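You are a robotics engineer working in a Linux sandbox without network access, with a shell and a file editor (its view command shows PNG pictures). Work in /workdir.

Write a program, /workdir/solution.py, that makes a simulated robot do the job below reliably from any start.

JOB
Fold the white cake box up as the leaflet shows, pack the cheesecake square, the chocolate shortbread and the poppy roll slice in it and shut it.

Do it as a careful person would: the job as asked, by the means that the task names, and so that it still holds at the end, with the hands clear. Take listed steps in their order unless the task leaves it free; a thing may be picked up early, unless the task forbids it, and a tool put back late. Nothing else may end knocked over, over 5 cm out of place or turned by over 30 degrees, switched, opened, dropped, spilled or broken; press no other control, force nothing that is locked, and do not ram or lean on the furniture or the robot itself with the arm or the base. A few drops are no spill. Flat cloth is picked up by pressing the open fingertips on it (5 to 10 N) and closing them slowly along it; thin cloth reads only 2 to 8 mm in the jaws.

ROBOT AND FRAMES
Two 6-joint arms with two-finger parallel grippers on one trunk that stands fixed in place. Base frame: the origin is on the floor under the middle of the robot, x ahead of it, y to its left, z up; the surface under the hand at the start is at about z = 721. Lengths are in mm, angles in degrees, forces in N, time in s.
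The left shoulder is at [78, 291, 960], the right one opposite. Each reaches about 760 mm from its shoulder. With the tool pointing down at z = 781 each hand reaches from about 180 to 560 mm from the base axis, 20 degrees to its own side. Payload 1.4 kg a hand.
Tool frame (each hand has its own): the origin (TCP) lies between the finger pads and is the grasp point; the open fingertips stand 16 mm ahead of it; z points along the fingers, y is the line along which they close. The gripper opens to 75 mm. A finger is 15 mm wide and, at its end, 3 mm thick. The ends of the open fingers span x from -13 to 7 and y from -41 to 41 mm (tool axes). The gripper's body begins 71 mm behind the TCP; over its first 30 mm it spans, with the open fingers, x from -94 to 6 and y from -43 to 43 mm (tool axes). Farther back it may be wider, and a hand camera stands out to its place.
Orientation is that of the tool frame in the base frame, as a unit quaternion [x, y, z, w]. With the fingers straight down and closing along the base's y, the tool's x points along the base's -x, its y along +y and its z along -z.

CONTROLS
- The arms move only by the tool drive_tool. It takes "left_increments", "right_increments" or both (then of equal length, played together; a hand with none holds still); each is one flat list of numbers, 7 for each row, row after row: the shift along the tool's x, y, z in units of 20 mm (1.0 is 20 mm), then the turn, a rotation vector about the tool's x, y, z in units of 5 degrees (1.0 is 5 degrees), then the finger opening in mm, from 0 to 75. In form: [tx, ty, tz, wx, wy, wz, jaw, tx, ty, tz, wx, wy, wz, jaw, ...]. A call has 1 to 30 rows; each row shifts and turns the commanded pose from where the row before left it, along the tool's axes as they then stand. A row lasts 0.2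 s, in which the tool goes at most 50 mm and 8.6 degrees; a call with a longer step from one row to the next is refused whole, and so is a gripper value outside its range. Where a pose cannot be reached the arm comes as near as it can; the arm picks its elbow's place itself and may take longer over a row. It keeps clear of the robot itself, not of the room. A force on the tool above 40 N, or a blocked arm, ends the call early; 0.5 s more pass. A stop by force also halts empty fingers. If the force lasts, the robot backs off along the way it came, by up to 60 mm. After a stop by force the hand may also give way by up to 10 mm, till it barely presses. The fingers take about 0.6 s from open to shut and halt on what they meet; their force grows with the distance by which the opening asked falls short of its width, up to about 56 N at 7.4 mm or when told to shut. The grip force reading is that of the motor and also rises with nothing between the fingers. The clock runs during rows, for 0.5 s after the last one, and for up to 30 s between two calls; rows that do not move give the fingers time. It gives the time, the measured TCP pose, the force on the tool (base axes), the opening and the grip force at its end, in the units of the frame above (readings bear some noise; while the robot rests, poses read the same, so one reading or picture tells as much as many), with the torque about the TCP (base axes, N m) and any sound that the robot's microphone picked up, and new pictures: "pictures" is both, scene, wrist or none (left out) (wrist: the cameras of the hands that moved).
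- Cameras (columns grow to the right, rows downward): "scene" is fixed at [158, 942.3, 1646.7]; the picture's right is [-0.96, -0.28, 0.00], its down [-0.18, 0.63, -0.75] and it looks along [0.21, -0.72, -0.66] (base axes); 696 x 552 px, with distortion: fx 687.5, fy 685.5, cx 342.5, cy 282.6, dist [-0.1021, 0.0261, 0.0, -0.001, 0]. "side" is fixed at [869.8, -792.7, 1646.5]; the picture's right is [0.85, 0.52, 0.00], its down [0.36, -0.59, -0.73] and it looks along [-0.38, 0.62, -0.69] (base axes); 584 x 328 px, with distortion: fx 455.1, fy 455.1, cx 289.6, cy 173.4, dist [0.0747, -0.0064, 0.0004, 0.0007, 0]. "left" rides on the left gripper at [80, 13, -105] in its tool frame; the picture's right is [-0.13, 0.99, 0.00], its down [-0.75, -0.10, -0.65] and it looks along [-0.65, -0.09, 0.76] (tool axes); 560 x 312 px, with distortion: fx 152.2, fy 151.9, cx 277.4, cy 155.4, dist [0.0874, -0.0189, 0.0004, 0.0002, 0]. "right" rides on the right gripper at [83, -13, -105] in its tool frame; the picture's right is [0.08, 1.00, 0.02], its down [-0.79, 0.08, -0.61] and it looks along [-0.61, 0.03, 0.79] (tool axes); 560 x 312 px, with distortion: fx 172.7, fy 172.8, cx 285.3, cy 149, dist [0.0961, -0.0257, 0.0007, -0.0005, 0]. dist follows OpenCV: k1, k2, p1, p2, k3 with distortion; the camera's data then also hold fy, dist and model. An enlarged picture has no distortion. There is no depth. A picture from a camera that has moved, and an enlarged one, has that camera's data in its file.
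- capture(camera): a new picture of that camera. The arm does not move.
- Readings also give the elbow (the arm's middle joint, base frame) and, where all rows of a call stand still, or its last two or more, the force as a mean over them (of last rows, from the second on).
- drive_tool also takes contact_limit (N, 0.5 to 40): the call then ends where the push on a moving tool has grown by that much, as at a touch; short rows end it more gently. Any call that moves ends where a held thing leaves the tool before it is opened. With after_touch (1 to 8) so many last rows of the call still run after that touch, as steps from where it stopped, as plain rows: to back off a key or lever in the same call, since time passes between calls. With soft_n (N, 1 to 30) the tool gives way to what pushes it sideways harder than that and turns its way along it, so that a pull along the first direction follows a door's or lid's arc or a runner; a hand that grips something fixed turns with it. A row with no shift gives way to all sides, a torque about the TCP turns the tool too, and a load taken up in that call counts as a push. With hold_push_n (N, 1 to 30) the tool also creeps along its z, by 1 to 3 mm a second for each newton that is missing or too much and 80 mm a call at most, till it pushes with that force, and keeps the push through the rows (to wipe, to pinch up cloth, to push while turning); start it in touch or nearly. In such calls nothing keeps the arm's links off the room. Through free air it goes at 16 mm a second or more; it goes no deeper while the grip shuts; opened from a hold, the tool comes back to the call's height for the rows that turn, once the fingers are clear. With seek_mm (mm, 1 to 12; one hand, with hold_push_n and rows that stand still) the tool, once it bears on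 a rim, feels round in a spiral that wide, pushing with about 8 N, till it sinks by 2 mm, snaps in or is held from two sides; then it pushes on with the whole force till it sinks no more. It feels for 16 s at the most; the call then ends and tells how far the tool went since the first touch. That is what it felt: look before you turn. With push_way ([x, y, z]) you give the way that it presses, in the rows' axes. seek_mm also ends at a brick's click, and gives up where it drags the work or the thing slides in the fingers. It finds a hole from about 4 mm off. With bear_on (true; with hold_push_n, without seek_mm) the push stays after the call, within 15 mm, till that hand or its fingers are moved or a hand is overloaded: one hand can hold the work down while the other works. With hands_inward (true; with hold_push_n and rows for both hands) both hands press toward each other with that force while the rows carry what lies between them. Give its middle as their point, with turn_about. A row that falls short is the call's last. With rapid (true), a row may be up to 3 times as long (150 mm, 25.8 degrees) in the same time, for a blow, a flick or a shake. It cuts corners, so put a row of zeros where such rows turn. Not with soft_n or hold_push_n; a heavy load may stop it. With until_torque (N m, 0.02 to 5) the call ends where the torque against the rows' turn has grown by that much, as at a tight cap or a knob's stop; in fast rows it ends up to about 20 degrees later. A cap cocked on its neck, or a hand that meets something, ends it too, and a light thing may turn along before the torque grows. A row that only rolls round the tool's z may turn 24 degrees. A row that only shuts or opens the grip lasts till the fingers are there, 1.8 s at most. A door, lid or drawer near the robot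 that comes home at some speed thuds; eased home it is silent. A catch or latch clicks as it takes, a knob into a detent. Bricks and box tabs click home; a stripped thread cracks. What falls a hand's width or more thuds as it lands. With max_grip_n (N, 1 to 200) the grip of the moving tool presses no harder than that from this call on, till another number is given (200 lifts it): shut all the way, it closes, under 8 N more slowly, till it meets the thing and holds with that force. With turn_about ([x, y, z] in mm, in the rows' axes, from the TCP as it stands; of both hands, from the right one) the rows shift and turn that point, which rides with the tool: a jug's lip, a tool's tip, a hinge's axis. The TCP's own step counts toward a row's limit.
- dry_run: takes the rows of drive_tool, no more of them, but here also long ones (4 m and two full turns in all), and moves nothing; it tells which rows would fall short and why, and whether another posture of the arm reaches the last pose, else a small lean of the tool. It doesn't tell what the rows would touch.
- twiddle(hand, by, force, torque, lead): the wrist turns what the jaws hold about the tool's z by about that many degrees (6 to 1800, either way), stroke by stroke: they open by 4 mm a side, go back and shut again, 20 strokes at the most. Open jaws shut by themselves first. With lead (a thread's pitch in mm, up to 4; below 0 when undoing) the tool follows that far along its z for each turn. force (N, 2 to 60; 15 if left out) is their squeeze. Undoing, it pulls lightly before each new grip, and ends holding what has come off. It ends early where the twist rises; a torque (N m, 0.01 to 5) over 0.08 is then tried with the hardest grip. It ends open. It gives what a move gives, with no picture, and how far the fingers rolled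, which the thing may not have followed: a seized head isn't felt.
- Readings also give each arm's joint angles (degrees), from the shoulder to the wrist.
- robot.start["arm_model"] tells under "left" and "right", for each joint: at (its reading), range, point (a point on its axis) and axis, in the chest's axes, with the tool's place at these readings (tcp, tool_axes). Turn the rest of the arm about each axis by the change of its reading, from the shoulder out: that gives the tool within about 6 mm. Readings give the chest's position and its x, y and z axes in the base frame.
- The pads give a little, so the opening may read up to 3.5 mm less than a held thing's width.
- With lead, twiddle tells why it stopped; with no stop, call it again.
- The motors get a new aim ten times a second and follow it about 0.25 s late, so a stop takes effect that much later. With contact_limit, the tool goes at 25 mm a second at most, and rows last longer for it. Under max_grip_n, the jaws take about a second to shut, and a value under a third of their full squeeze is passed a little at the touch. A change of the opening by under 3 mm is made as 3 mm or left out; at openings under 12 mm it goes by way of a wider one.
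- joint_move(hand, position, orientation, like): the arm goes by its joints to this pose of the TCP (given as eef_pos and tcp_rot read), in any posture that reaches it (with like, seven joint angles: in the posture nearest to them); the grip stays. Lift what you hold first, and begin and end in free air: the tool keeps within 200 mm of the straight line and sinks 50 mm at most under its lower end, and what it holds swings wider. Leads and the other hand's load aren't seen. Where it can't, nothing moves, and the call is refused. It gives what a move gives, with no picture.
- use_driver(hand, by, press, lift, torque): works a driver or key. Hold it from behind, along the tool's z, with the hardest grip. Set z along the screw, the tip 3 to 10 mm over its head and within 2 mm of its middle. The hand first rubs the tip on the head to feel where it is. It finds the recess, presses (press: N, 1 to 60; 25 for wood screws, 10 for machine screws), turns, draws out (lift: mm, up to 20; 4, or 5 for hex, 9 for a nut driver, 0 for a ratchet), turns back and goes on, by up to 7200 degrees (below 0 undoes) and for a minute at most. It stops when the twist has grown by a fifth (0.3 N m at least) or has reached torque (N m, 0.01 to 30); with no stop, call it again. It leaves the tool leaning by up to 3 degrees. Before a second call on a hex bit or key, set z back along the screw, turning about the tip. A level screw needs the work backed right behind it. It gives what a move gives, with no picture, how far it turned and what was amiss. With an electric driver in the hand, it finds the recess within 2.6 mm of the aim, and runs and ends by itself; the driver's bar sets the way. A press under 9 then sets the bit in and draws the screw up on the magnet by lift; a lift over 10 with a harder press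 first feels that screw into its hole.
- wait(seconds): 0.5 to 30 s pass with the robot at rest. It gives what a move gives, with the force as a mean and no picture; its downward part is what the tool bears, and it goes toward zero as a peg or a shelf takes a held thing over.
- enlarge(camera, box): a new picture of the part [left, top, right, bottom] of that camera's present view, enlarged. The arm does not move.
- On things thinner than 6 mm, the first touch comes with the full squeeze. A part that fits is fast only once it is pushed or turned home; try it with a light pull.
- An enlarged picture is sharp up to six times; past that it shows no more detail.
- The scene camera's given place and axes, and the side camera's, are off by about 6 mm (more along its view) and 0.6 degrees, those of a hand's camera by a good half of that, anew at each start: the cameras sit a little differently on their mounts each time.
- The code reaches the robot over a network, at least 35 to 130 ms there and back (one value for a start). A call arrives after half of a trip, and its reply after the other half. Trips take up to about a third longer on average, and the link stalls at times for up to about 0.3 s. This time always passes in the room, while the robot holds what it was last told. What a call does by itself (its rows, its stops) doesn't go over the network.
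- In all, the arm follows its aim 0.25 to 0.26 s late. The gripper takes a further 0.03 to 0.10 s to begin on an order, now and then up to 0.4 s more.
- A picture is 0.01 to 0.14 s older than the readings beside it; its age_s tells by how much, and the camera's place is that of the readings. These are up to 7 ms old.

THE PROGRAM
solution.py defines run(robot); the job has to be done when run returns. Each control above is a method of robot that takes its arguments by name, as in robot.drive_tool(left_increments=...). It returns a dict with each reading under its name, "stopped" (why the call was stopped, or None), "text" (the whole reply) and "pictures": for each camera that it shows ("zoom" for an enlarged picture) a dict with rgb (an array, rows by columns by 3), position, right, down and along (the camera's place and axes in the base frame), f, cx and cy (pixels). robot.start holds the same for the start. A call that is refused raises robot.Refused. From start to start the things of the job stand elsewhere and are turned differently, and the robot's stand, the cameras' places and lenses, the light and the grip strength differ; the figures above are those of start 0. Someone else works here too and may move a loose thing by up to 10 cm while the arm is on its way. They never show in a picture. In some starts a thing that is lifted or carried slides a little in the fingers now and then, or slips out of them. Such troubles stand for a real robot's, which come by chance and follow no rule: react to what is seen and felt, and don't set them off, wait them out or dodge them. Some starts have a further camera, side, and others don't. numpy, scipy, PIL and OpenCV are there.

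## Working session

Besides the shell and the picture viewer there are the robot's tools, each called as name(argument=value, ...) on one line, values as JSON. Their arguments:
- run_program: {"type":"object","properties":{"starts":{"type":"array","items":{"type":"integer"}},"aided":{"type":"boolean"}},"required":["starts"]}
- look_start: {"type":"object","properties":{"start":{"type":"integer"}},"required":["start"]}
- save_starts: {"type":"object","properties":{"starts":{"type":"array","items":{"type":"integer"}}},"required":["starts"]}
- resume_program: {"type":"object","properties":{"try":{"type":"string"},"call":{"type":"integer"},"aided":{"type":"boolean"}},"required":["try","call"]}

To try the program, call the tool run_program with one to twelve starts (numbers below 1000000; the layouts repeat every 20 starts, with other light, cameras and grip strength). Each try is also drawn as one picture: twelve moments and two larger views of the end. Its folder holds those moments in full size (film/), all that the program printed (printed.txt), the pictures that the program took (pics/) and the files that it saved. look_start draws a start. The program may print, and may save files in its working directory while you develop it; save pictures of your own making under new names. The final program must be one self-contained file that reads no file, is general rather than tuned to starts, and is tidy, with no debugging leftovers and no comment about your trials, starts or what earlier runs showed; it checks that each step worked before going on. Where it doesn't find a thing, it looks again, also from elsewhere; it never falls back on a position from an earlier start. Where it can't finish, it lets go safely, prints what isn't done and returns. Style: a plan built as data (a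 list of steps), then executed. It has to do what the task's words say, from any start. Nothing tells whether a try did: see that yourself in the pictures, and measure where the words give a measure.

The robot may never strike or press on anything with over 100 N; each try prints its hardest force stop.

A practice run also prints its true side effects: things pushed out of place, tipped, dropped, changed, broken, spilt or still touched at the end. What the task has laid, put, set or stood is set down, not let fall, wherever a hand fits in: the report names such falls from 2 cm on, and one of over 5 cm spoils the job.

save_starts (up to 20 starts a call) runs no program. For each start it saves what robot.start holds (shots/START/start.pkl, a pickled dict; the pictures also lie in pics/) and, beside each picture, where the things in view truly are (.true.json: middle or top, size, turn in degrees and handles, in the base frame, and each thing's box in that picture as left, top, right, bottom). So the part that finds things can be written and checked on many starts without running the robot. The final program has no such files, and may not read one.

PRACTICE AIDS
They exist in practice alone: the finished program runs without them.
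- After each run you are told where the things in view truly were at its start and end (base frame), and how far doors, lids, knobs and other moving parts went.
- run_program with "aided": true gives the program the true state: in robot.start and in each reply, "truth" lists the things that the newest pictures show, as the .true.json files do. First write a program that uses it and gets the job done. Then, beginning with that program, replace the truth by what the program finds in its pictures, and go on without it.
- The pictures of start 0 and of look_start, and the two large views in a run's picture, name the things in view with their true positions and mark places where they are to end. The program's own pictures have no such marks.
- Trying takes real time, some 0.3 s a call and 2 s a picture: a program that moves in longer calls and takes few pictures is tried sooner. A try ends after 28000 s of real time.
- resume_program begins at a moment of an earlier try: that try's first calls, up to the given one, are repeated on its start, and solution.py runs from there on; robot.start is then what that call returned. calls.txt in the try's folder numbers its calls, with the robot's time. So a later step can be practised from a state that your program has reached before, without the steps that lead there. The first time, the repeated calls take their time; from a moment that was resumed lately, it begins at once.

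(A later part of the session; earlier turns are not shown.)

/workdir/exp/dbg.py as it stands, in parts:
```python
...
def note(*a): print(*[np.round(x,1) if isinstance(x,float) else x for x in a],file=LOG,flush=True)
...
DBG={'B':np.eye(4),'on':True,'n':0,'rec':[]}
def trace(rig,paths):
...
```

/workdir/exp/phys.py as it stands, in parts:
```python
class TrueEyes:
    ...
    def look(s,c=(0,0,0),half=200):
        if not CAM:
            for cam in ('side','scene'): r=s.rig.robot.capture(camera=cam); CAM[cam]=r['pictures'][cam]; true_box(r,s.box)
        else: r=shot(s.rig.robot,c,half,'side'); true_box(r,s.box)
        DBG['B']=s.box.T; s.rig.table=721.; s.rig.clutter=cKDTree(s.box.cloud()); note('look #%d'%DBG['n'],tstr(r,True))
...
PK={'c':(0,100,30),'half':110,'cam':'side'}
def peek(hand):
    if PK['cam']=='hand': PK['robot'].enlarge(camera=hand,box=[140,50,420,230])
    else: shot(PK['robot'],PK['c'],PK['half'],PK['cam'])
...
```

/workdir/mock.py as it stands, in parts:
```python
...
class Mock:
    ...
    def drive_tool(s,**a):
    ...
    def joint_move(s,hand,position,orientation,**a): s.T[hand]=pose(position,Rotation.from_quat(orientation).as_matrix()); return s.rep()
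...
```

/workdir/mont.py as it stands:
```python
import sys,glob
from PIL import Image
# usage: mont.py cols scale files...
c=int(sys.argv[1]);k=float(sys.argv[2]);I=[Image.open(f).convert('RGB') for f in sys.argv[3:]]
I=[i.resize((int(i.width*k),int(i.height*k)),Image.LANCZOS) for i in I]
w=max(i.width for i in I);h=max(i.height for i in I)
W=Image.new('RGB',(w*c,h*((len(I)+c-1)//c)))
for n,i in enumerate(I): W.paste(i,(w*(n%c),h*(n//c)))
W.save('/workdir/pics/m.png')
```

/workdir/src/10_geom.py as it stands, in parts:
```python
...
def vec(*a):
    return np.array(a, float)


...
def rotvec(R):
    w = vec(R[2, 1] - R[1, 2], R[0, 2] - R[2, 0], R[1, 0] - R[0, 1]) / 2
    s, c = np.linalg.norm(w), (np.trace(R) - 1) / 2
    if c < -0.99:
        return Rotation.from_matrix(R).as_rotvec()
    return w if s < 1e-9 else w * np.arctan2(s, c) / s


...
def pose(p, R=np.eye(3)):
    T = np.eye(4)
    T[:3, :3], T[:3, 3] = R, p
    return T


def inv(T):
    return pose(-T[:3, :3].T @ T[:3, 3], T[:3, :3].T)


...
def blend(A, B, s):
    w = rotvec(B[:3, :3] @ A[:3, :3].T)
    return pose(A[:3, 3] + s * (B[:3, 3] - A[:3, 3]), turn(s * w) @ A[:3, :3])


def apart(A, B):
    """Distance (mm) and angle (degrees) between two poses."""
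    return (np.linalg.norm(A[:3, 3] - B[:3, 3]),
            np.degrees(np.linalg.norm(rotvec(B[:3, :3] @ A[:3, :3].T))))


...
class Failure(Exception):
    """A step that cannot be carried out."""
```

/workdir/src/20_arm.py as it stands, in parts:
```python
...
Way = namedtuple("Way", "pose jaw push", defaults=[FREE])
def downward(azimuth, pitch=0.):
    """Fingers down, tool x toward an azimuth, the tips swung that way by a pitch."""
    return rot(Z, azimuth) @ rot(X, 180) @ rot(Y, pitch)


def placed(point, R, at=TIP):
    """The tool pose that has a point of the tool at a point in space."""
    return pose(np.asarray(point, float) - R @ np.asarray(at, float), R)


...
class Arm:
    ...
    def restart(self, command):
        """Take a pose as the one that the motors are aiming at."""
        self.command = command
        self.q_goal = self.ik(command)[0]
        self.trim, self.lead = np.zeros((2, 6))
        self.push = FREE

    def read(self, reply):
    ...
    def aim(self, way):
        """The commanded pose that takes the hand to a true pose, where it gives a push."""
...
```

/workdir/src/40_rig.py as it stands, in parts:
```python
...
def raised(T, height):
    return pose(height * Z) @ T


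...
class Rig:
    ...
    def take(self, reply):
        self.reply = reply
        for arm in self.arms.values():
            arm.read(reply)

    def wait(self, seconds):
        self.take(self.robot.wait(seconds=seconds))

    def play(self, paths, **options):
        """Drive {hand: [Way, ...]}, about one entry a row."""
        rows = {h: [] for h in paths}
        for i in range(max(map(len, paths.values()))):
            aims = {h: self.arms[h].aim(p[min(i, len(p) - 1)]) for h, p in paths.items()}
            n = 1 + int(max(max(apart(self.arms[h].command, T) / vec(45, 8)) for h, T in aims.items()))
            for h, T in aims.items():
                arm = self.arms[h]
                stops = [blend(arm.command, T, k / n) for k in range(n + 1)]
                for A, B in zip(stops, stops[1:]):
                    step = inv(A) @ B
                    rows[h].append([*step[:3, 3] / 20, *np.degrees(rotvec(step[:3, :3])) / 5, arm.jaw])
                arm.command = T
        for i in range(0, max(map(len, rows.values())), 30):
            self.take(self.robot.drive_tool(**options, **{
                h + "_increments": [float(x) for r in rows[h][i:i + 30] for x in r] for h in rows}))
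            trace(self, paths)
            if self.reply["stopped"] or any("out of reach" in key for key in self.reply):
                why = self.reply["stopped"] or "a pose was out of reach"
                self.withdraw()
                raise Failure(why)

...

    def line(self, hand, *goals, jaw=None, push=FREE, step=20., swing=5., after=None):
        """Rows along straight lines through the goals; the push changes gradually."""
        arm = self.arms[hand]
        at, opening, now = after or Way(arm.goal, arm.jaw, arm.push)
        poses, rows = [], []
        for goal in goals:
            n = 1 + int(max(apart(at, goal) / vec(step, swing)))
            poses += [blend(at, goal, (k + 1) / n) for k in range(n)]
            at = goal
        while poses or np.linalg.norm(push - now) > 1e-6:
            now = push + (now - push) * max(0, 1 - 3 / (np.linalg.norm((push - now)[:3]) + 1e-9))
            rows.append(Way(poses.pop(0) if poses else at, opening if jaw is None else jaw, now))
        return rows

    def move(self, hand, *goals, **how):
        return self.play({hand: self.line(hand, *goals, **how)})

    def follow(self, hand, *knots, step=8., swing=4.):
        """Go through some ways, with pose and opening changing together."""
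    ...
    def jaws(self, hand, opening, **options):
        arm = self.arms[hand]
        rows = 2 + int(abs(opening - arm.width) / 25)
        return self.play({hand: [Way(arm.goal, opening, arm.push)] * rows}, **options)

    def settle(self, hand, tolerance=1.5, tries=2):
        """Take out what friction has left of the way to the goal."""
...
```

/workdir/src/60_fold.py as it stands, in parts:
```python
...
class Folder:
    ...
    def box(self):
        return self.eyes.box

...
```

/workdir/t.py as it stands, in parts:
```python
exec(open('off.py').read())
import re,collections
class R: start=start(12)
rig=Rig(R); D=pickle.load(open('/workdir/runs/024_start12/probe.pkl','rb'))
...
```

```bash
cd /workdir && cat src/60_fold.py
```

```text
# ---------------------------------------------------------------- folding

HEEL = -6.                                          # tool x of the fingertip's blunt corner
CREASE_TIME = 5.                                    # seconds for a held fold to take its set

Option = namedtuple("Option", "hand poses jaw detail")


def rest_after(angle):
    """The angle to which a crease springs back."""
    return max(0., .62 * (angle - 13))


def width_of(name):
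    """Distance from a panel's crease to its free edge."""
    panel = PANELS[name]
    return ((panel.outline - panel.hinge) @ np.cross(Z, panel.axis)).max()


class Folder:
    """The moves that fold the box."""

    def __init__(self, rig, eyes):
        self.rig, self.eyes = rig, eyes

    @property
    def box(self):
        return self.eyes.box

    def ranked(self, options, enough=25.):
        """The options that the arms can reach as (merit, option, balls), the best first."""
        found = []
        for i, option in enumerate(options):
            spare = self.rig.arms[option.hand].spare(option.poses)
            if spare > 5:
                balls = self.rig.sweep(option.hand, option.poses, option.jaw)
                merit = min(spare, self.rig.shelf_gap(balls), enough) - 1e-4 * i
                found.append((merit, option, balls))
        return sorted((f for f in found if f[0] > 5), key=lambda f: -f[0])

    def choose(self, options, enough=25.):
        found = self.ranked(options, enough)
        if not found:
            raise Failure("it is out of reach")
        merit, option, balls = found[0]
        note("choose", merit, option.hand, option.detail)
        other = self.rig.other(option.hand)
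        if gap(balls, self.rig.body(other)) < 3 * ARM_GAP:
            self.rig.park(other)
        return option

    def choose_pair(self, firsts, seconds):
        """An option of each list, such that the two arms keep clear of each other."""
        best, most = None, 5
        seconds = self.ranked(seconds)
        for merit, first, balls in self.ranked(firsts)[:25]:
            for worth, second, others in seconds:
                if min(merit, worth) <= most:
                    break
                if second.hand != first.hand:
                    score = min(merit, worth, 5 + (gap(balls, others) - ARM_GAP) / 2)
                    if score > most:
                        best, most = (first, second), score
        if best is None:
            raise Failure("there is no room for both hands")
        note("pair", most, [(o.hand, o.detail) for o in best])
        return best

    def holds(self, spots):
        """Ways to press the open fingertips on one of some flat spots of the box."""
        cloud = self.box.cloud()
        standing = cKDTree(np.r_[cloud[cloud[:, 2] > self.rig.table + 8], np.zeros((1, 3))])
        for spot, hand, pitch, azimuth in product(spots, HANDS, (-15, 0, -30, -45, 15), range(0, 360, 20)):
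            T = self.box.T @ placed([*spot, CARD / 2], downward(azimuth, pitch), (HEEL * np.sign(pitch), 0, 16))
            poses = [T, raised(T, 75)]
            if self.rig.arms[hand].spare(poses) > 10:
                p, r = self.rig.sweep(hand, poses, 50)
                if (standing.query(p)[0] - r).min() > 8:
                    yield Option(hand, poses, 50, (spot, azimuth, pitch))

    def hold(self, option, force):
        hand, (T, above, *_), jaw, _ = option
        self.rig.travel(hand, above, jaw)
        self.rig.move(hand, raised(T, 12), raised(T, 4), raised(T, -2))
        self.rig.move(hand, T, push=wrench(T, (TIP, -force * Z)))

    def let_go(self, hand):
        T = self.rig.arms[hand].goal
        self.rig.move(hand, T)
        self.rig.move(hand, raised(T, 8), raised(T, 75))

    def edge_options(self, name, places, tilts, pitches=(20, 14, 27, 9)):
        """Ways to set the jaws across a crease that lies on the table."""
        panel = PANELS[name]
        out = np.cross(Z, panel.axis)
        for pitch, along, hand, way in product(pitches, places, HANDS, (1, -1)):
            H = self.box.T @ pose(panel.hinge + along * panel.axis, rot(Z, heading(out)))
            R = downward(90 * way, pitch)
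            poses = [H @ placed(p, rot(-Y, tilt) @ R) for p, tilt in tilts]
            yield Option(hand, poses, 75, (along, way, pitch))

    def edge_frame(self, name, option):
        """The crease's frame (x outward, z up), the tool's turn in it, and the outer finger."""
        panel, (along, way, pitch) = PANELS[name], option.detail
        H = self.box.T @ pose(panel.hinge + along * panel.axis, rot(Z, heading(np.cross(Z, panel.axis))))
        return H, downward(90 * way, pitch), way

    def prise(self, name, length, fold, places):
        """Lift a lying panel: one fingertip pins the card down, the other pad rolls the edge up."""
        rig = self.rig
        roll = 24 if fold < 1.5 and name != "wall top" else 40
        option = self.choose(self.edge_options(
            name, places, (((25, 0, 0), -5), ((25, 0, 70), -5), ((10, 0, 25), roll))))
        hand, arm = option.hand, rig.arms[option.hand]
        H, R, way = self.edge_frame(name, option)
        reach, height = length * cosd(fold), length * sind(fold)

        def finger(width):
            return vec(HEEL, way * width / 2, 16)

        def stance(point, tilt, at):
            return H @ placed(point, rot(-Y, tilt) @ R, at)

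        outer, inner, inward = finger(73), finger(-73), -H[:3, 0]
        rig.travel(hand, stance([reach + 9, 0, 65], -5, outer), 73)
        rig.move(hand, stance([reach + 9, 0, 12], -5, outer))
        rig.move(hand, stance([reach + 9, 0, -2], -5, outer), step=5)
        goal = reach - 3
        for _ in range(4):
            T = stance([goal, 0, -2], -5, outer)
            rig.move(hand, T, step=3, push=wrench(T, (outer, inward - Z)))
            short = apply(inv(H) @ arm.pose, outer)[0] - (reach - 2)
            if short < 0:
                break
            goal -= short + 2
        T = stance(apply(inv(H) @ arm.pose, outer) * [1, 1, 0] - 2 * Z, -1.2, outer)
        rig.move(hand, T, swing=2, push=wrench(T, (outer, inward - 2 * Z)))
        rig.move(hand, T, push=wrench(T, (outer, inward - 2 * Z), (inner, -PRESS * Z)))
        rig.jaws(hand, 67)
        pin = apply(inv(H) @ arm.pose, finger(-arm.width)) * [1, 1, 0]
        behind, ways = arm.width - reach, []
        for angle in np.arange(fold + 4, 100, 4):
            edge = vec(behind + length * cosd(angle), length * sind(angle))
            width = np.sqrt(edge @ edge - height ** 2)
            tilt = heading(edge) - heading((width, height))
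            if tilt <= roll:
                T = stance(pin, tilt - 1.2, finger(-width))
                ways.append(Way(T, min(67, width - 2), wrench(T, (finger(-width), -PRESS * Z))))
        if SPLIT:
            for i in range(0, len(ways), 3): rig.play({hand: ways[i:i+3]})
        else: rig.play({hand: ways})
        rig.wait(2)
        T = stance(pin, 5, finger(-75))
        rig.play({hand: ways[::-2] + rig.line(hand, T, jaw=75, after=ways[0])})
        rig.move(hand, raised(T, 8), raised(T, 65))

    def stand(self, name, target):
        """Gather a half-raised wall into the jaws and crease it well past upright."""
        rig, fold = self.rig, self.box.folds[name]
        option = self.choose(self.edge_options(
            name, (0, 50, -50), (((30, 0, 4), 0), ((25, 0, 80), 0), ((0, 0, 6), target - 90))))
        hand, arm = option.hand, rig.arms[option.hand]
        H, R, way = self.edge_frame(name, option)
        heel = vec(HEEL, 0, 16)

        def astride(width, height):
            return H @ placed([width / 2 - width / 7, 0, height], R, heel)

        wide = min(75, WALL * cosd(fold) + 30)
        rig.travel(hand, astride(wide, 75), wide)
        rig.move(hand, astride(wide, 15), astride(wide, 4))
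        rig.play({hand: [Way(astride(w, 4), w, FREE) for w in (*np.linspace(wide, 0, 12), 0, 0)]})
        T = H @ about(np.zeros(3), rot(-Y, target - 90)) @ inv(H) @ astride(
            0, max(3, apply(inv(H) @ arm.pose, heel)[2]))
        rig.move(hand, T, swing=4, push=wrench(T, (TIP, -3 * Z)))
        rig.wait(2)
        rig.move(hand, astride(0, 5))
        rig.play({hand: [Way(astride(w, 6), w, FREE) for w in (15, 30, 45)]})
        rig.move(hand, astride(45, 75))

    def overfold(self, name, force):
        """Lean a standing wall in by its top and press it over, so that it springs back to upright."""
        rig, fold, reach = self.rig, self.box.folds[name], width_of(name) - 13
        option = self.choose(self.edge_options(
            name, (0, 50, -50), (((12, 0, 38), 0), ((12, 0, 80), 0), ((-25, 0, 30), 40), ((-38, 0, 14), 40)),
            (0, 12, -12, 24, -24)))
        hand = option.hand
        H, R, way = self.edge_frame(name, option)

        def on(angle, width, push=0., outer=True):
            at = vec(HEEL * np.sign(option.detail[2]), outer * way * width / 2, 16)
            T = H @ placed([reach * cosd(angle), 0, reach * sind(angle)], rot(-Y, np.clip(angle - 90, 0, 40)) @ R, at)
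            return Way(T, width, wrench(T, (at, -push * Z)))

        first = on(fold, 40, outer=False)
        rig.travel(hand, raised(first.pose, 40), 40)
        rig.move(hand, first.pose, step=12)
        rig.follow(hand, on(fold + 8, 0), on(fold + 8, 0), on(90, 0), on(110, 0, 1), on(130, 0, 4), swing=6)
        rig.follow(hand, on(134, 14, 6), on(134, 14, 6))
        rig.follow(hand, on(142, 14, force), on(150, 14, force), step=3)
        rig.wait(CREASE_TIME)
        last = on(90, 36, outer=False)
        rig.follow(hand, on(136, 14, 6), on(130, 0, 4), on(130, 0, 4), on(110, 0, 1), on(92, 0), last, swing=7)
        rig.move(hand, raised(last.pose, 40))

    def pinches(self, box, name, grasps, angles):
        """Ways to hold a panel by its faces at each of some fold angles.

        A grasp is a point of the panel and the direction in which the fingers point there."""
        frames = [box.folded({name: angle}).frame(name) for angle in angles]
        for (i, (point, direction)), hand, flip in product(enumerate(grasps), HANDS, (1, -1)):
            z = vec(cosd(direction), sind(direction), 0)
            G = placed([*point, 0], np.c_[np.cross(flip * Z, z), flip * Z, z])
            for lead in (0, 20, 40):
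                T = box.folded({name: angles[0] + lead}).frame(name) @ G
                first = placed(self.box.at(name, *point), T[:3, :3], (-6, 0, 16))
                poses = [backed(first, 55), first, T] + [F @ G for F, a in zip(frames, angles) if a > angles[0] + lead]
                yield Option(hand, poses, 50, (i, flip, lead))

    def crease(self, option):
        """Pinch a free panel, turn it about its crease, let the fold set, and let go."""
        rig, (hand, (above, first, *arc), jaw, _) = self.rig, option
        rig.travel(hand, above, jaw)
        rig.move(hand, first, step=12)
        rig.play({hand: [Way(blend(first, arc[0], s), jaw * (1 - s), FREE) for s in (.2, .4, .6, .8, 1, 1, 1)]})
        rig.move(hand, *arc[1:], swing=7)
        rig.wait(CREASE_TIME)
        rig.move(hand, *arc[-2:-7:-1], swing=7)
        rig.jaws(hand, 30)
        rig.move(hand, backed(rig.arms[hand].goal, 55))

    def ear(self, g, end, spots):
        name, side = f"{ENDS[g]} {end} ear", ENDS[g] + " side"
        y = PANELS[name].hinge[1]
        grasps = [((116 * g, y + 42 * np.sign(y)), 90 + 90 * g + lean) for lean in (0, 12, -12)]
        angles = np.linspace(self.box.folds[name], 152, 16)
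        options = [o for upright in (88,)
                   for o in self.pinches(self.box.folded({side: upright}), name, grasps, angles)]
        work, hold = self.choose_pair(options, self.holds(spots))
        self.hold(hold, 12)
        self.crease(work)
        self.let_go(hold.hand)

    def slide(self, target):
        """Drag the flat blank under the fingertips."""
        rig, shift = self.rig, target @ inv(self.box.T)
        options = [Option(hand, [T, raised(T, 75), shift @ T, raised(shift @ T, 75)], 75, (y, azimuth, pitch))
                   for y, pitch, hand, azimuth in product((-50, 0, 50, -200), (0, -15, -30), HANDS, range(0, 360, 30))
                   for T in [self.box.T @ placed([0, y, CARD / 2], downward(azimuth, pitch), (-HEEL, 0, 16))]]
        option = self.choose(options, 15)
        hand, T = option.hand, option.poses[2]
        self.hold(option, 7)
        rig.move(hand, T, step=10, swing=2,
                 push=wrench(T, (TIP, 2.5 * unit(T[:3, 3] - option.poses[0][:3, 3]) - 7 * Z)))
        self.let_go(hand)

    def handles(self, names, places, leans, lift):
        """Ways to take a standing wall from above, lift the box by it and lean it as given."""
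        for name, pitch, along, hand, way in product(names, (0, -15, 15, -30, -42), places, HANDS, (1, -1)):
            H, R, _ = self.edge_frame(name, Option(hand, [], 0, (along, way, pitch)))
            out = WALL * cosd(min(90, self.box.folds[name] + leans[0])) / 2
            frames = [H @ pose(np.zeros(3), rot(Y, lean)) for lean in leans]
            held = [F @ placed([0, 0, 18], R) for F in frames]
            yield Option(hand, [*(frames[0] @ placed([out, 0, z], R) for z in (73, 18)), *held, raised(held[0], lift)],
                         44, (name, pitch, along, way))

    def seize(self, option):
        hand, (above, first, T, *_), jaw, _ = option
        self.rig.travel(hand, above, jaw)
        self.rig.move(hand, first, step=14)
        self.rig.play({hand: [Way(blend(first, T, s), jaw * (1 - s), FREE) for s in (.3, .6, 1, 1, 1)]})

    def release(self, option):
        hand, (above, first, *_), jaw, _ = option
        T = self.rig.arms[hand].goal
        self.rig.move(hand, T)
        self.rig.play({hand: [Way(blend(T, first, s), jaw * s, FREE) for s in (.3, .6, 1, 1)]})
        self.rig.move(hand, above)

    def carry(self, target, names):
        """Move the box along the table by one of its standing walls."""
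        shift = target @ inv(self.box.T)
        option = self.choose([o._replace(poses=[*o.poses, *(shift @ T for T in o.poses)]) for name in names
                              for o in self.handles([name], (0, 50, -50), [90 - self.box.folds[name]], 3)], 15)
        self.seize(option)
        self.rig.move(option.hand, option.poses[3], option.poses[7], option.poses[6], step=10, swing=2)
        self.release(option._replace(poses=option.poses[4:]))

    def front(self):
        """Raise the front wall, roll the inner wall over the ears and squeeze its tabs home."""
        rig, box = self.rig, self.box

        def bent(*angles):
            return Box(np.eye(4)).folded(dict(zip(("front wall", "wall top", "inner wall"), angles)))

        def ways(azimuth, pitch):
            def way(point, tilt, width, up=0.):
                at = (HEEL * np.sign(pitch), cosd(azimuth) * width / 2, 16 - up)
                return Way(box.T @ placed(point, rot(-X, tilt) @ downward(azimuth, pitch), at), width)

            under = [way([0, 210, z], 40, 0) for z in (60, 12, 2)]
            up = [way(bent(*a).at("inner wall", 0, 194, -4), 40, 0, 15) for a in ((5, 2, 2), (15, 7, 7), (30, 10, 10))]
            up += [way(bent(*a).at("inner wall", 0, 182, -3), 40, width) for a, width in (((56, 8, 8), 30), ((80, 7, 7), 56))]
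            roll = []
            for angles, height, clear in ROLL:
                shape = bent(*angles)
                inner = shape.at("inner wall", 0, 183, -1)
                span = shape.at("front wall", 0, 89.6 + height, -1 - clear) - inner
                roll.append(way(inner, np.clip(-heading(span[1:]), 0, 38) * (sum(angles) < 250), np.linalg.norm(span)))
            return under, up, roll

        options = [Option(hand, [w.pose for part in ways(*detail) for w in part], 50, detail)
                   for hand in HANDS for detail in product((180, 0), (0, -15, 15, -30, 30))]
        work, hold = self.choose_pair(options, self.handles(("near side", "far side"), (0, 40, -40, 70, -70), (3, -2), 35))
        hand, (under, up, roll) = work.hand, ways(*work.detail)
        _, _, leaning, upright, lifted = hold.poses
        down = wrench(leaning, (TIP, -15 * Z))
        self.seize(hold)
        rig.travel(hand, under[0].pose, 0)
        rig.follow(hand, *under[1:], step=20)
        rig.move(hold.hand, lifted, step=10)
        rig.follow(hand, up[0])
        rig.follow(hold.hand, Way(leaning, 0))
        rig.move(hold.hand, leaning, push=down)
        for w in up[1:]: rig.follow(hand, w)
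        rig.move(hold.hand, upright, push=down)
        for w in roll:
            rig.follow(hand, w, step=5, swing=3)
            peek(hand)
        rig.jaws(hand, 0)
        rig.jaws(hand, 30)
        rig.move(hand, raised(roll[-1].pose, 70))
        self.release(hold)


ROLL = (((90, 40, 13), 44, 4), ((90, 75, 13), 34, 4), ((90, 92, 28), 24, 3), ((90, 92, 55), 20, 2),
        ((90, 92, 74), 19, 0), ((90, 90, 90), 18, 0))
```

```bash
cd /workdir && cat exp/dbg.py exp/phys.py exp/f1.py exp/f2.py exp/f3.py mk mock.py lg; tail -30 runs/033_start12/calls.txt | cut -c1-120; ls runs/033_start12 runs/033_start12/pics | head -60
```

```text
import pickle,time
np.set_printoptions(precision=1,suppress=True,linewidth=200,legacy='1.25')
LOG=open('log.txt','w')
def note(*a): print(*[np.round(x,1) if isinstance(x,float) else x for x in a],file=LOG,flush=True)
SH={'left side':'sF','right side':'sN','left front ear':'feF','right front ear':'feN','left back ear':'beF','right back ear':'beN','front wall':'fw','wall top':'wt','inner wall':'iw','back wall':'bw','lid':'lid','left lid wing':'wF','right lid wing':'wN','lid flap':'fl'}
def myname(n): return n.replace('left','far').replace('right','near').replace('lid ','')
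LAST={}
def tstr(r,full=False):
    s=''
    for t in r.get('truth') or []:
        if t['name']=='white cake box': k='box'; v=f"{[int(x) for x in t['centre']]}y{wrap(t['yaw']-180):.0f}t{t['tilt']}".replace(', ',',')
        elif t['name'][15:] in SH and 'now' in t: k=SH[t['name'][15:]]; v=f"={round(t['now'])}"
        else: continue
        if LAST.get(k,'=0')!=v or (full and v!='=0'): s+=k+v+' '
        LAST[k]=v
    return s
DBG={'B':np.eye(4),'on':True,'n':0,'rec':[]}
def trace(rig,paths):
    r=rig.reply; o=f"  #{DBG['n']}"; Bi=inv(DBG['B'])
    f=lambda v:'['+' '.join('%.0f'%x for x in v)+']'
    for h in paths:
        a=rig.arms[h]; p=apply(Bi@a.pose,TIP)
        o+=f" {h[0]}{f(p)} e{f(p-apply(Bi@a.goal,TIP))} w{a.width:.1f}"+(f" g{a.grip:.0f}" if a.grip>1 else '')
        DBG['rec'].append((h,a.ik(a.command)[0],a.q,a.lead.copy(),a.weight(a.q),a.push,a.q_goal,a.width,p))
    ex={k:v for k,v in r.items() if v is not None and not k.startswith(('left_','right_','chest','left joints','right joints')) and k not in('text','time','pictures','truth','arm_model')}
    if DBG['on'] or ex: note(o,tstr(r),ex or '')
class Counted:
    def __init__(s,robot): s.r=robot; s.start=robot.start; s.Refused=robot.Refused
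    def __getattr__(s,k):
        def f(**a): DBG['n']+=1; return getattr(s.r,k)(**a)
        return f
def _proj(P,c):
    R=np.array([P['right'],P['down'],P['along']]); q=R@(c-P['position']); x=q[:2]/q[2]; r2=x@x
    return x*(1+P['dist'][0]*r2+P['dist'][1]*r2*r2)*P['f']+[P['cx'],P['cy']],P['f']/q[2]
CAM={}
def shot(robot,c,half,cam='scene'):
    if cam not in CAM: CAM[cam]=robot.capture(camera=cam)['pictures'][cam]
    x,k=_proj(CAM[cam],apply(DBG['B'],c)); k*=half; H,W=CAM[cam]['rgb'].shape[:2]
    return robot.enlarge(camera=cam,box=[max(0,int(x[0]-k*W/H)),max(0,int(x[1]-k)),min(W,int(x[0]+k*W/H)),min(H,int(x[1]+k))])
def true_box(r,box):
    for t in r['truth']:
        if t['name']=='white cake box': box.T=pose(t['centre'],rot(Z,t['yaw']-180))
        elif t['name'][15:] in SH and 'now' in t: box.folds[myname(t['name'][15:])]=t['now']
    return box
class TrueEyes:
    def __init__(s,rig): s.rig=rig; s.box=Box(pose([378,125,722],rot(Z,-3))); s.look()
    def look(s,c=(0,0,0),half=200):
        if not CAM:
            for cam in ('side','scene'): r=s.rig.robot.capture(camera=cam); CAM[cam]=r['pictures'][cam]; true_box(r,s.box)
        else: r=shot(s.rig.robot,c,half,'side'); true_box(r,s.box)
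        DBG['B']=s.box.T; s.rig.table=721.; s.rig.clutter=cKDTree(s.box.cloud()); note('look #%d'%DBG['n'],tstr(r,True))
def setup(robot,resync=False):
    robot=PK["robot"]=Counted(robot); rig=Rig(robot)
    rig.arms['left'].errors[:6]=[-0.66,-1.11,0.04,0.25,-1.08,-1.19]; rig.arms['left'].errors[12:]=[.13,.02,.31,-.42]
    rig.arms['right'].errors[:6]=[-1.31,-0.17,0.3,1.54,-1.25,0.84]; rig.arms['right'].errors[12:]=[.11,-.1,.5,-.58]
    for h,a in rig.arms.items():
        a.errors[1:3]-=.18
        if resync:
            T=a.reading; rig.take(robot.joint_move(hand=h,position=[float(x) for x in T[:3,3]],orientation=[float(x) for x in Rotation.from_matrix(T[:3,:3]).as_quat()])); a.restart(T)
    eyes=TrueEyes(rig)
    return robot,rig,eyes,Folder(rig,eyes)
def run(robot):
    try: body(*setup(robot,robot.start['time']>0))
    finally: pickle.dump(DBG['rec'],open('rec.pkl','wb'))
PK={'c':(0,100,30),'half':110,'cam':'side'}
def peek(hand):
    if PK['cam']=='hand': PK['robot'].enlarge(camera=hand,box=[140,50,420,230])
    else: shot(PK['robot'],PK['c'],PK['half'],PK['cam'])
MOCK=[]
def fake(F,**k):
    if MOCK:
        for n,v in k.items(): F.box.folds[myname({b:a for a,b in SH.items()}[n])]=v
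PRESS=16; SPLIT=False
def body(robot,rig,eyes,F):
    DBG['on']=False
    for k in range(2):
        F.slide(pose([375,120,722],rot(Z,-3))); eyes.look()
    DBG['on']=False
    for g in (1,-1):
        name=ENDS[g]+' side'
        for k in range(6):
            if F.box.folds[name]>26: break
            F.prise(name,52,F.box.folds[name],(0,60,-60)); fake(F,**{'s'+'.FN'[g]:30}); eyes.look((100*g,0,0),120)
        F.stand(name,127); fake(F,**{'s'+'.FN'[g]:72}); eyes.look((100*g,0,0),120)
    for g in (1,-1):
        F.ear(g,'front',[(0,-60),(0,-115),(0,-180)]); fake(F,**{'fe'+'.FN'[g]:72}); eyes.look((0,100,0),130)
    DBG['on']=True
    F.front(); eyes.look((0,100,0),130)
def body(robot,rig,eyes,F):
    fake(F,sF=72,sN=72,feF=72,feN=72)
    if MOCK: F.box.T=pose([401,87,722],rot(Z,-9))
    F.front(); eyes.look((0,100,0),130)
def body(robot,rig,eyes,F):
    fake(F,sF=72,sN=72); T=pose([370,135,722],rot(Z,-5)); DBG['on']=False
    F.carry(T,['far side','near side']); eyes.look()
    if MOCK: F.box.T=T
    for g in (1,-1):
        F.overfold(ENDS[g]+' side',12); fake(F,**{'s'+'.FN'[g]:88}); eyes.look()
    for g in (1,-1):
        F.ear(g,'front',[(0,-60),(0,-115),(0,-180)]); fake(F,**{'fe'+'.FN'[g]:85}); eyes.look((0,100,0),130)
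    DBG['on']=True; PK['cam']='hand'
    F.front(); eyes.look((0,100,0),130)
#!/bin/bash
cat src/10_geom.py src/20_arm.py src/30_box.py src/40_rig.py src/6*.py exp/dbg.py exp/phys.py exp/$1.py > solution.py; python3 -m py_compile solution.py
"""usage: python3 mock.py [start]  -- runs solution.py against an ideal robot; folds are faked by FAKE hooks"""
import sys,pickle,copy,time,os,numpy as np
G={}
exec(compile(open('/workdir/solution.py').read(),'solution.py','exec'),G)
globals().update({k:G[k] for k in ('pose','turn','Arm','Rotation','HANDS','JOINTS')})
class Refused(Exception): pass
class Mock:
    Refused=Refused
    def __init__(s,n):
        s.start=pickle.load(open(f'/workdir/shots/{n}/start.pkl','rb')); s.r=dict(s.start)
        s.a={h:Arm(s.start,h) for h in HANDS}; s.T={h:s.a[h].reading for h in HANDS}; s.w={h:75 for h in HANDS}; s.t=0; s.n=0
    def rep(s):
        s.n+=1
        for h in HANDS:
            q=np.zeros(7); q[JOINTS]=np.degrees(s.a[h].ik(s.T[h])[0])
            s.r.update({h+'_eef_pos':s.T[h][:3,3],h+'_tcp_rot':Rotation.from_matrix(s.T[h][:3,:3]).as_quat(),h+'_joint angles':q,h+'_width':s.w[h]})
        s.r['time']=s.t; s.r['truth']=[]
        return dict(s.r)
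    def drive_tool(s,**a):
        for h in HANDS:
            R=np.reshape(a.get(h+'_increments',[]),(-1,7)); assert len(R)<=30
            for r in R:
                assert np.linalg.norm(r[:3])<=2.5 and np.linalg.norm(r[3:6])<=1.72 and 0<=r[6]<=75
                s.T[h]=s.T[h]@pose(r[:3]*20,turn(np.radians(r[3:6]*5))); s.w[h]=r[6]
            s.t+=.2*len(R)
        s.t+=.5
        return s.rep()
    def joint_move(s,hand,position,orientation,**a): s.T[hand]=pose(position,Rotation.from_quat(orientation).as_matrix()); return s.rep()
    def wait(s,seconds): s.t+=seconds; return s.rep()
    def capture(s,**a): return s.rep()
    def enlarge(s,**a): return s.rep()
if __name__=='__main__':
    m=Mock(int(sys.argv[1]) if len(sys.argv)>1 else 12); G['MOCK'].append(1); t=time.time()
    G['run'](m); print('calls',m.n,'sim',round(m.t),'cpu',round(time.time()-t))
#!/bin/bash
# lg [n]: last n lines of newest run's log
tail -n ${1:-60} $(/workdir/last)/log.txt | cut -c1-${2:-170}
180 363.4 s drive_tool
181 364.7 s drive_tool
182 366.1 s drive_tool
183 367.4 s drive_tool
184 369.0 s drive_tool
185 370.5 s drive_tool
186 371.9 s drive_tool
187 373.4 s drive_tool
188 374.8 s drive_tool
189 376.1 s drive_tool
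190 376.9 s drive_tool
191 379.3 s drive_tool
192 379.4 s enlarge
193 380.9 s drive_tool
194 380.9 s enlarge
195 382.3 s drive_tool
196 382.4 s enlarge
197 384.3 s drive_tool
198 384.4 s enlarge
199 385.3 s drive_tool
200 385.4 s enlarge
201 386.6 s drive_tool
202 386.7 s enlarge
203 387.6 s drive_tool
204 389.6 s drive_tool
205 391.0 s drive_tool
206 392.5 s drive_tool
207 393.9 s drive_tool
208 395.1 s drive_tool
209 395.1 s enlarge
runs/033_start12:
calls.txt
film
film.png
log.txt
pics
printed.txt
rec.pkl
solution.py

runs/033_start12/pics:
147_zoom.json
147_zoom.png
150_side.json
150_side.png
151_scene.json
151_scene.png
161_zoom.json
161_zoom.png
173_zoom.json
173_zoom.png
185_zoom.json
185_zoom.png
201_zoom.json
201_zoom.png
217_zoom.json
217_zoom.png
234_zoom.json
234_zoom.png
236_zoom.json
236_zoom.png
238_zoom.json
238_zoom.png
240_zoom.json
240_zoom.png
242_zoom.json
242_zoom.png
244_zoom.json
244_zoom.png
252_zoom.json
252_zoom.png
```

```bash
cd /workdir && ./lg 28 | cut -c1-260
```

```text
pair 25.0 [('left', (180, -15)), ('right', ('near side', -30, -70, 1))]
  #62 r[-88 -69 74] e[2 1 1] w44.0  
  #63 r[-87 -68 19] e[-0 2 1] w44.0  
  #64 r[-87 -69 18] e[0 1 0] w1.1 g53 box[380,137,722]y-2t0 sN=86  
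  #65 l[7 213 61] e[1 2 0] w0.0 g41  
  #66 l[8 213 5] e[3 2 2] w0.0 g40  
  #67 r[-89 -74 48] e[-2 -4 -5] w1.1 g53 box[375,131,737]y-2t8 sN=78 fw=1  
  #68 l[10 196 -0] e[0 11 1] w0.0 g41  
  #69 r[-88 -71 19] e[-1 -1 1] w1.1 g53 box[378,135,722]y-2t0 iw=2 wt=2 sN=86 fw=5  
  #70 r[-87 -68 20] e[-0 2 2] w1.1 g53 fw=4  
  #71 l[12 191 18] e[2 12 -7] w0.0 g40 box[378,134,722]y-2t0 iw=6 wt=6 fw=10 feN=88  
  #72 l[14 175 48] e[4 12 -5] w0.0 g41 box[379,133,722]y-2t0 iw=13 wt=14 fw=20  
  #73 l[9 154 67] e[3 7 -5] w30.1 box[379,133,723]y-2t1 iw=7 wt=8 sN=87 fw=52  
  #74 l[9 129 71] e[3 7 -4] w56.1 box[379,133,722]y-2t0 iw=6 wt=7 fw=77 sN=86  
  #75 r[-88 -69 19] e[-2 2 2] w1.1 g53 box[379,134,722]y-2t0 wt=6 sN=91 feN=89  
  #76 l[7 92 59] e[2 13 -5] w49.7 box[379,133,722]y-2t0 wt=34 iw=13 fw=90 feF=91 feN=90  
  #78 l[9 78 46] e[3 6 -0] w49.7 wt=76 iw=12 feF=94 sF=88  
  #80 l[8 76 33] e[3 2 2] w41.8 wt=102 iw=13 feF=92 sF=91  
  #82 l[9 78 26] e[3 -1 4] w28.6 iw=38 feF=91  
  #84 l[9 83 25] e[3 0 6] w14.5 g14 wt=101 iw=61 feF=90  
  #86 l[9 84 24] e[3 -4 7] w13.2 g44 wt=96 iw=67 sF=90  
  #88 l[9 84 24] e[3 -4 7] w13.2 g44 iw=68  
  #89 l[9 83 25] e[3 -4 8] w30.4 wt=94 iw=56 fw=89  
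  #90 l[2 86 84] e[-4 -2 -3] w30.1 box[378,134,722]y-2t0 iw=36 wt=56 fw=51 feN=89 feF=88  
  #91 r[-86 -71 19] e[-0 0 1] w1.1 g53  
  #92 r[-88 -73 14] e[-1 -3 -4] w44.4 sN=88  
  #93 r[-90 -72 69] e[-0 -2 -4] w44.4  
look #94 box[378,134,722]y-2t0 iw=36 beN=-6 wt=56 fw=51 feN=89 feF=88 sN=88 sF=90 
```

```bash
cd /workdir && python3 mont.py 3 0.9 runs/033_start12/pics/23[468]_zoom.png runs/033_start12/pics/24[024]_zoom.png; grep -n "enlarge\|capture" runs/033_start12/calls.txt | tail -12
```

```text
128:128 227.4 s enlarge
138:138 253.6 s enlarge
148:148 280.5 s enlarge
162:162 317.5 s enlarge
176:176 353.5 s enlarge
192:192 379.4 s enlarge
194:194 380.9 s enlarge
196:196 382.4 s enlarge
198:198 384.4 s enlarge
200:200 385.4 s enlarge
202:202 386.7 s enlarge
209:209 395.1 s enlarge
```

View /workdir/pics/m.png

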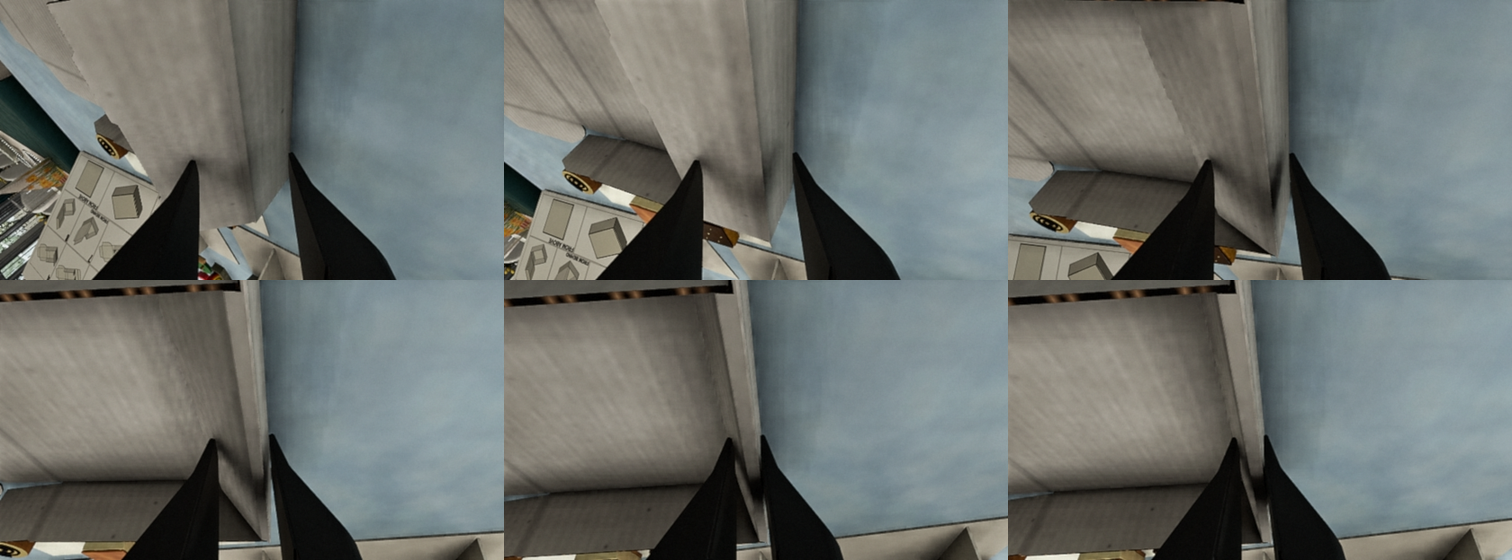

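```bash
cd /workdir && cat > exp/f4.py <<'EOF'
def body(robot,rig,eyes,F):
    DBG['on']=True; PK['cam']='hand'
    rig.arms['right'].jaw=0
    B=F.box.T; h='left'; R=downward(180,-15)
    def W(u,z,w,y=90.5): return Way(B@placed([u,y-w/2,z],R,(6,0,16)),w)
    def squeeze(u,z):
        rig.follow(h,W(u,24,22),W(u,z,22)); rig.settle(h)
        rig.follow(h,W(u,z,12)); rig.follow(h,Way(W(u,z,7).pose,0)); rig.jaws(h,0); rig.wait(2); peek(h)
        note('w',rig.arms[h].width,[ (k,v) for k,v in rig.reply.items() if 'sound' in k])
        done=rig.arms[h].width<8.5
        rig.follow(h,W(u,z,22),W(u,24,22))
        return done
    for u,z in ((0,12),(0,5),(47,5),(-47,5)):
        if squeeze(u,z): break
    rig.move(h,raised(rig.arms[h].goal,70)); eyes.look((0,100,0),130)
EOF
./mk f4
```

```text
(no output)
```

resume_program(try="runs/033_start12", call=198, aided=true)

```text
start 12: the program crashed; ended at 389 s after 7 calls; force stops 0; side effects: cake box front is still touched; cake box inner is still touched; cake box right side is still touched; cake box right back ear is still touched; picture: runs/034_start12/film.png
truly, at the start (base frame, mm): white cake box middle [369.0, 17.0, 722.0], turned 175.0 degrees; cheesecake square middle [599.0, 23.0, 734.0], turned -178.0 degrees; white cake box inside top [369.0, 16.0, 723.0], turned 175.0 degrees; chocolate shortbread middle [590.0, 114.0, 732.0], turned -84.0 degrees; poppy roll slice middle [575.0, -102.0, 732.0], turned -52.0 degrees; white cake box front wall middle [379.0, 132.0, 722.0], turned to -0.0 degrees (shut 90.0, open 0.0); white cake box wall top middle [381.0, 161.0, 722.0], turned to -0.0 degrees (shut 90.0, open 0.0); white cake box lid middle [350.0, -210.0, 722.0], turned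 to 0.0 degrees (shut 90.0, open 0.0); white cake box inner wall middle [384.0, 188.0, 722.0], turned to -0.0 degrees (shut 90.0, open 0.0); white cake box back wall middle [359.0, -98.0, 722.0], turned to -0.0 degrees (shut 90.0, open 0.0); white cake box right front ear middle [268.0, 142.0, 722.0], turned to -0.0 degrees (shut 90.0, open 0.0); white cake box left lid wing middle [452.0, -222.0, 722.0], turned to 0.0 degrees (shut 90.0, open 0.0); white cake box right lid wing middle [247.0, -205.0, 722.0], turned to 0.0 degrees (shut 90.0, open 0.0); white cake box left front ear middle [490.0, 124.0, 722.0], turned to -0.0 degrees (shut 90.0, open 0.0); white cake box left back ear middle [471.0, -107.0, 722.0], turned to 0.0 degrees (shut 90.0, open 0.0); white cake box right back ear middle [248.0, -88.0, 722.0], turned to 0.0 degrees (shut 90.0, open 0.0)
truly, at the end (base frame, mm): white cake box middle [379.0, 133.0, 722.0], turned 178.0 degrees; cheesecake square middle [599.0, 23.0, 734.0], turned -178.0 degrees; white cake box inside top [379.0, 132.0, 723.0], turned 178.0 degrees; chocolate shortbread middle [590.0, 114.0, 732.0], turned -84.0 degrees; poppy roll slice middle [575.0, -102.0, 732.0], turned -52.0 degrees; white cake box inner wall middle [382.0, 206.0, 750.0], turned to 49.4 degrees (shut 90.0, open 0.0); white cake box wall top middle [382.0, 220.0, 773.0], turned to 102.4 degrees (shut 90.0, open 0.0); white cake box front wall middle [382.0, 223.0, 748.0], turned to 90.5 degrees (shut 90.0, open 0.0); white cake box right back ear middle [286.0, 22.0, 747.0], turned to -5.5 degrees (shut 90.0, open 0.0); white cake box left front ear middle [439.0, 218.0, 747.0], turned to 90.0 degrees (shut 90.0, open 0.0); white cake box right front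 ear middle [326.0, 223.0, 747.0], turned to 90.0 degrees (shut 90.0, open 0.0); white cake box right side middle [293.0, 137.0, 748.0], turned to 91.2 degrees (shut 90.0, open 0.0); white cake box back wall middle [374.0, 18.0, 722.0], turned to 0.0 degrees (shut 90.0, open 0.0); white cake box left side middle [464.0, 130.0, 748.0], turned to 90.6 degrees (shut 90.0, open 0.0); white cake box right lid wing middle [267.0, -94.0, 722.0], turned to 0.4 degrees (shut 90.0, open 0.0); white cake box lid middle [370.0, -94.0, 722.0], turned to -0.0 degrees (shut 90.0, open 0.0)
truly, parts that move: white cake box front wall turns from 90 (shut) to 0 (open) degrees: -0 at the start, -0 to 90.5 on the way, 90.5 at the end; white cake box wall top turns from 90 (shut) to 0 (open) degrees: -0 at the start, -0 to 102.4 on the way, 102.4 at the end; white cake box lid turns from 90 (shut) to 0 (open) degrees: 0 at the start, -0.2 to 1.5 on the way, -0 at the end; white cake box inner wall turns from 90 (shut) to 0 (open) degrees: -0 at the start, -0 to 49.4 on the way, 49.4 at the end; white cake box back wall turns from 90 (shut) to 0 (open) degrees: -0 at the start, -1.9 to 0.3 on the way, 0 at the end; white cake box right front ear turns from 90 (shut) to 0 (open) degrees: -0 at the start, -19.4 to 151.8 on the way, 90 at the end; white cake box left lid wing turns from 90 (shut) to 0 (open) degrees: 0 at the start, 0 to 0.3 on the way, 0.3 at the end; white cake box right lid wing turns from 90 (shut) to 0 (open) degrees: 0 at the start, 0 to 0.4 on the way, 0.4 at the end
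Traceback (most recent call last):
  File "solution.py", line 968, in run
    try: body(*setup(robot,robot.start['time']>0))
         ~~~~^^^^^^^^^^^^^^^^^^^^^^^^^^^^^^^^^^^^^
  File "solution.py", line 991, in body
    if squeeze(u,z): break
       ~~~~~~~^^^^^
  File "solution.py", line 984, in squeeze
    rig.follow(h,W(u,24,22),W(u,z,22)); rig.settle(h)
    ~~~~~~~~~~^^^^^^^^^^^^^^^^^^^^^^^^
  File "solution.py", line 478, in follow
    self.play({hand: rows})
    ~~~~~~~~~^^^^^^^^^^^^^^
  File "solution.py", line 434, in play
    raise Failure(why)
<run_path>.Failure: stopped in row 4 (left hand): the held thing left the tool; the commanded pose is now the measured one
```

```bash
cd /workdir && ./lg 50 150
```

```text
look #4 box[379,133,722]y-2t0 wt=102 iw=37 fw=90 beN=-6 feF=90 feN=90 sN=91 sF=91 
  #5 l[6 80 24] e[0 1 10] w22.0 g1 iw=49  {'stopped': 'stopped in row 4 (left hand): the held thing left the tool; the commanded pose is now the measu
```

```bash
cd /workdir && python3 - <<'EOF'
s=open('src/40_rig.py').read()
a=s.index('    def play(self, paths'); b=s.index('    def line(self')
new='''    def rows(self, paths):
        """The drive rows of {hand: [Way, ...]}, and the entry that each row belongs to."""
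        rows, entries = {h: [] for h in paths}, []
        for i in range(max(map(len, paths.values()))):
            aims = {h: self.arms[h].aim(p[min(i, len(p) - 1)]) for h, p in paths.items()}
            n = 1 + int(max(max(apart(self.arms[h].command, T) / vec(45, 8)) for h, T in aims.items()))
            entries += [i] * n
            for h, T in aims.items():
                arm = self.arms[h]
                stops = [blend(arm.command, T, k / n) for k in range(n + 1)]
                for A, B in zip(stops, stops[1:]):
                    step = inv(A) @ B
                    rows[h].append([*step[:3, 3] / 20, *np.degrees(rotvec(step[:3, :3])) / 5, arm.jaw])
                arm.command = T
        return rows, entries

    def play(self, paths, slips=3, **options):
        """Drive the hands along their ways; the card may slip in the fingers so many times."""
        resting = {h: [Way(arm.goal, arm.jaw, arm.push)] for h, arm in self.arms.items()}
        rows, entries = self.rows(paths)
        for i in range(0, len(entries), 30):
            self.take(self.robot.drive_tool(**options, **{
                h + "_increments": [float(x) for r in rows[h][i:i + 30] for x in r] for h in rows}))
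            trace(self, paths)
            why = self.reply["stopped"] or any("out of reach" in key for key in self.reply) and "out of reach"
            if why:
                self.anchor()
                row = re.search(r"row (\\d+)", why)
                if "held thing" not in why or not slips:
                    raise Failure(why)
                k = entries[min(i + (int(row[1]) if row else 30), len(entries)) - 1]
                return self.play({**resting, **{h: p[min(k, len(p) - 1):] for h, p in paths.items()}},
                                 slips - 1, **options)

    def anchor(self):
        """Make sure of the poses that the motors aim at, since rows only add to them."""
        for hand, arm in self.arms.items():
            for shift in ([0, 0, 0], [10, 0, 10], [25, 15 * arm.side, 25]):
                T = pose(shift) @ arm.reading
                try:
                    self.take(self.robot.joint_move(hand=hand, position=T[:3, 3].tolist(),
                                                    orientation=Rotation.from_matrix(T[:3, :3]).as_quat().tolist()))
                    break
                except self.robot.Refused:
                    T = arm.reading
            arm.restart(T)

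'''
open('src/40_rig.py','w').write(s[:a]+new+s[b:])
s=open('src/10_geom.py').read()
open('src/10_geom.py','w').write('import re\n'+s)
EOF
./mk f4
```

```text
(no output)
```

resume_program(try="runs/033_start12", call=198, aided=true)

```text
start 12: the program ran to its end; ended at 400 s after 18 calls; force stops 0; side effects: cake box right side is still touched; cake box right back ear is still touched; picture: runs/035_start12/film.png
truly, at the start (base frame, mm): white cake box middle [369.0, 17.0, 722.0], turned 175.0 degrees; cheesecake square middle [599.0, 23.0, 734.0], turned -178.0 degrees; white cake box inside top [369.0, 16.0, 723.0], turned 175.0 degrees; chocolate shortbread middle [590.0, 114.0, 732.0], turned -84.0 degrees; poppy roll slice middle [575.0, -102.0, 732.0], turned -52.0 degrees; white cake box front wall middle [379.0, 132.0, 722.0], turned to -0.0 degrees (shut 90.0, open 0.0); white cake box wall top middle [381.0, 161.0, 722.0], turned to -0.0 degrees (shut 90.0, open 0.0); white cake box lid middle [350.0, -210.0, 722.0], turned to 0.0 degrees (shut 90.0, open 0.0); white cake box inner wall middle [384.0, 188.0, 722.0], turned to -0.0 degrees (shut 90.0, open 0.0); white cake box back wall middle [359.0, -98.0, 722.0], turned to -0.0 degrees (shut 90.0, open 0.0); white cake box right front ear middle [268.0, 142.0, 722.0], turned to -0.0 degrees (shut 90.0, open 0.0); white cake box left lid wing middle [452.0, -222.0, 722.0], turned to 0.0 degrees (shut 90.0, open 0.0); white cake box right lid wing middle [247.0, -205.0, 722.0], turned to 0.0 degrees (shut 90.0, open 0.0); white cake box left front ear middle [490.0, 124.0, 722.0], turned to -0.0 degrees (shut 90.0, open 0.0); white cake box left back ear middle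 [471.0, -107.0, 722.0], turned to 0.0 degrees (shut 90.0, open 0.0); white cake box right back ear middle [248.0, -88.0, 722.0], turned to 0.0 degrees (shut 90.0, open 0.0)
truly, at the end (base frame, mm): white cake box middle [379.0, 133.0, 722.0], turned 178.0 degrees; cheesecake square middle [599.0, 23.0, 734.0], turned -178.0 degrees; white cake box inside top [379.0, 132.0, 723.0], turned 178.0 degrees; chocolate shortbread middle [590.0, 114.0, 732.0], turned -84.0 degrees; poppy roll slice middle [575.0, -102.0, 732.0], turned -52.0 degrees; white cake box right back ear middle [286.0, 22.0, 747.0], turned to -5.5 degrees (shut 90.0, open 0.0); white cake box inner wall middle [383.0, 228.0, 774.0], turned to 58.9 degrees (shut 90.0, open 0.0); white cake box wall top middle [384.0, 254.0, 765.0], turned to 54.4 degrees (shut 90.0, open 0.0); white cake box right side middle [294.0, 136.0, 748.0], turned to 91.3 degrees (shut 90.0, open 0.0); white cake box front wall middle [383.0, 239.0, 742.0], turned to 51.8 degrees (shut 90.0, open 0.0); white cake box back wall middle [374.0, 17.0, 722.0], turned to 0.1 degrees (shut 90.0, open 0.0); white cake box left front ear middle [439.0, 219.0, 748.0], turned to 88.3 degrees (shut 90.0, open 0.0); white cake box right front ear middle [326.0, 223.0, 747.0], turned to 88.9 degrees (shut 90.0, open 0.0); white cake box left side middle [465.0, 129.0, 748.0], turned to 89.5 degrees (shut 90.0, open 0.0); white cake box right lid wing middle [267.0, -94.0, 722.0], turned to 0.4 degrees (shut 90.0, open 0.0); white cake box lid middle [370.0, -95.0, 722.0], turned to -0.0 degrees (shut 90.0, open 0.0)
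truly, parts that move: white cake box front wall turns from 90 (shut) to 0 (open) degrees: -0 at the start, -0 to 90.5 on the way, 51.8 at the end; white cake box wall top turns from 90 (shut) to 0 (open) degrees: -0 at the start, -0 to 102.4 on the way, 54.4 at the end; white cake box lid turns from 90 (shut) to 0 (open) degrees: 0 at the start, 0 to 0 on the way, -0 at the end; white cake box inner wall turns from 90 (shut) to 0 (open) degrees: -0 at the start, -0 to 108.8 on the way, 58.9 at the end; white cake box back wall turns from 90 (shut) to 0 (open) degrees: -0 at the start, -0 to 0.1 on the way, 0.1 at the end; white cake box right front ear turns from 90 (shut) to 0 (open) degrees: -0 at the start, -0 to 90 on the way, 88.9 at the end; white cake box left lid wing turns from 90 (shut) to 0 (open) degrees: 0 at the start, 0 to 0 on the way, 0 at the end; white cake box right lid wing turns from 90 (shut) to 0 (open) degrees: 0 at the start, 0 to 0.4 on the way, 0.4 at the end
```

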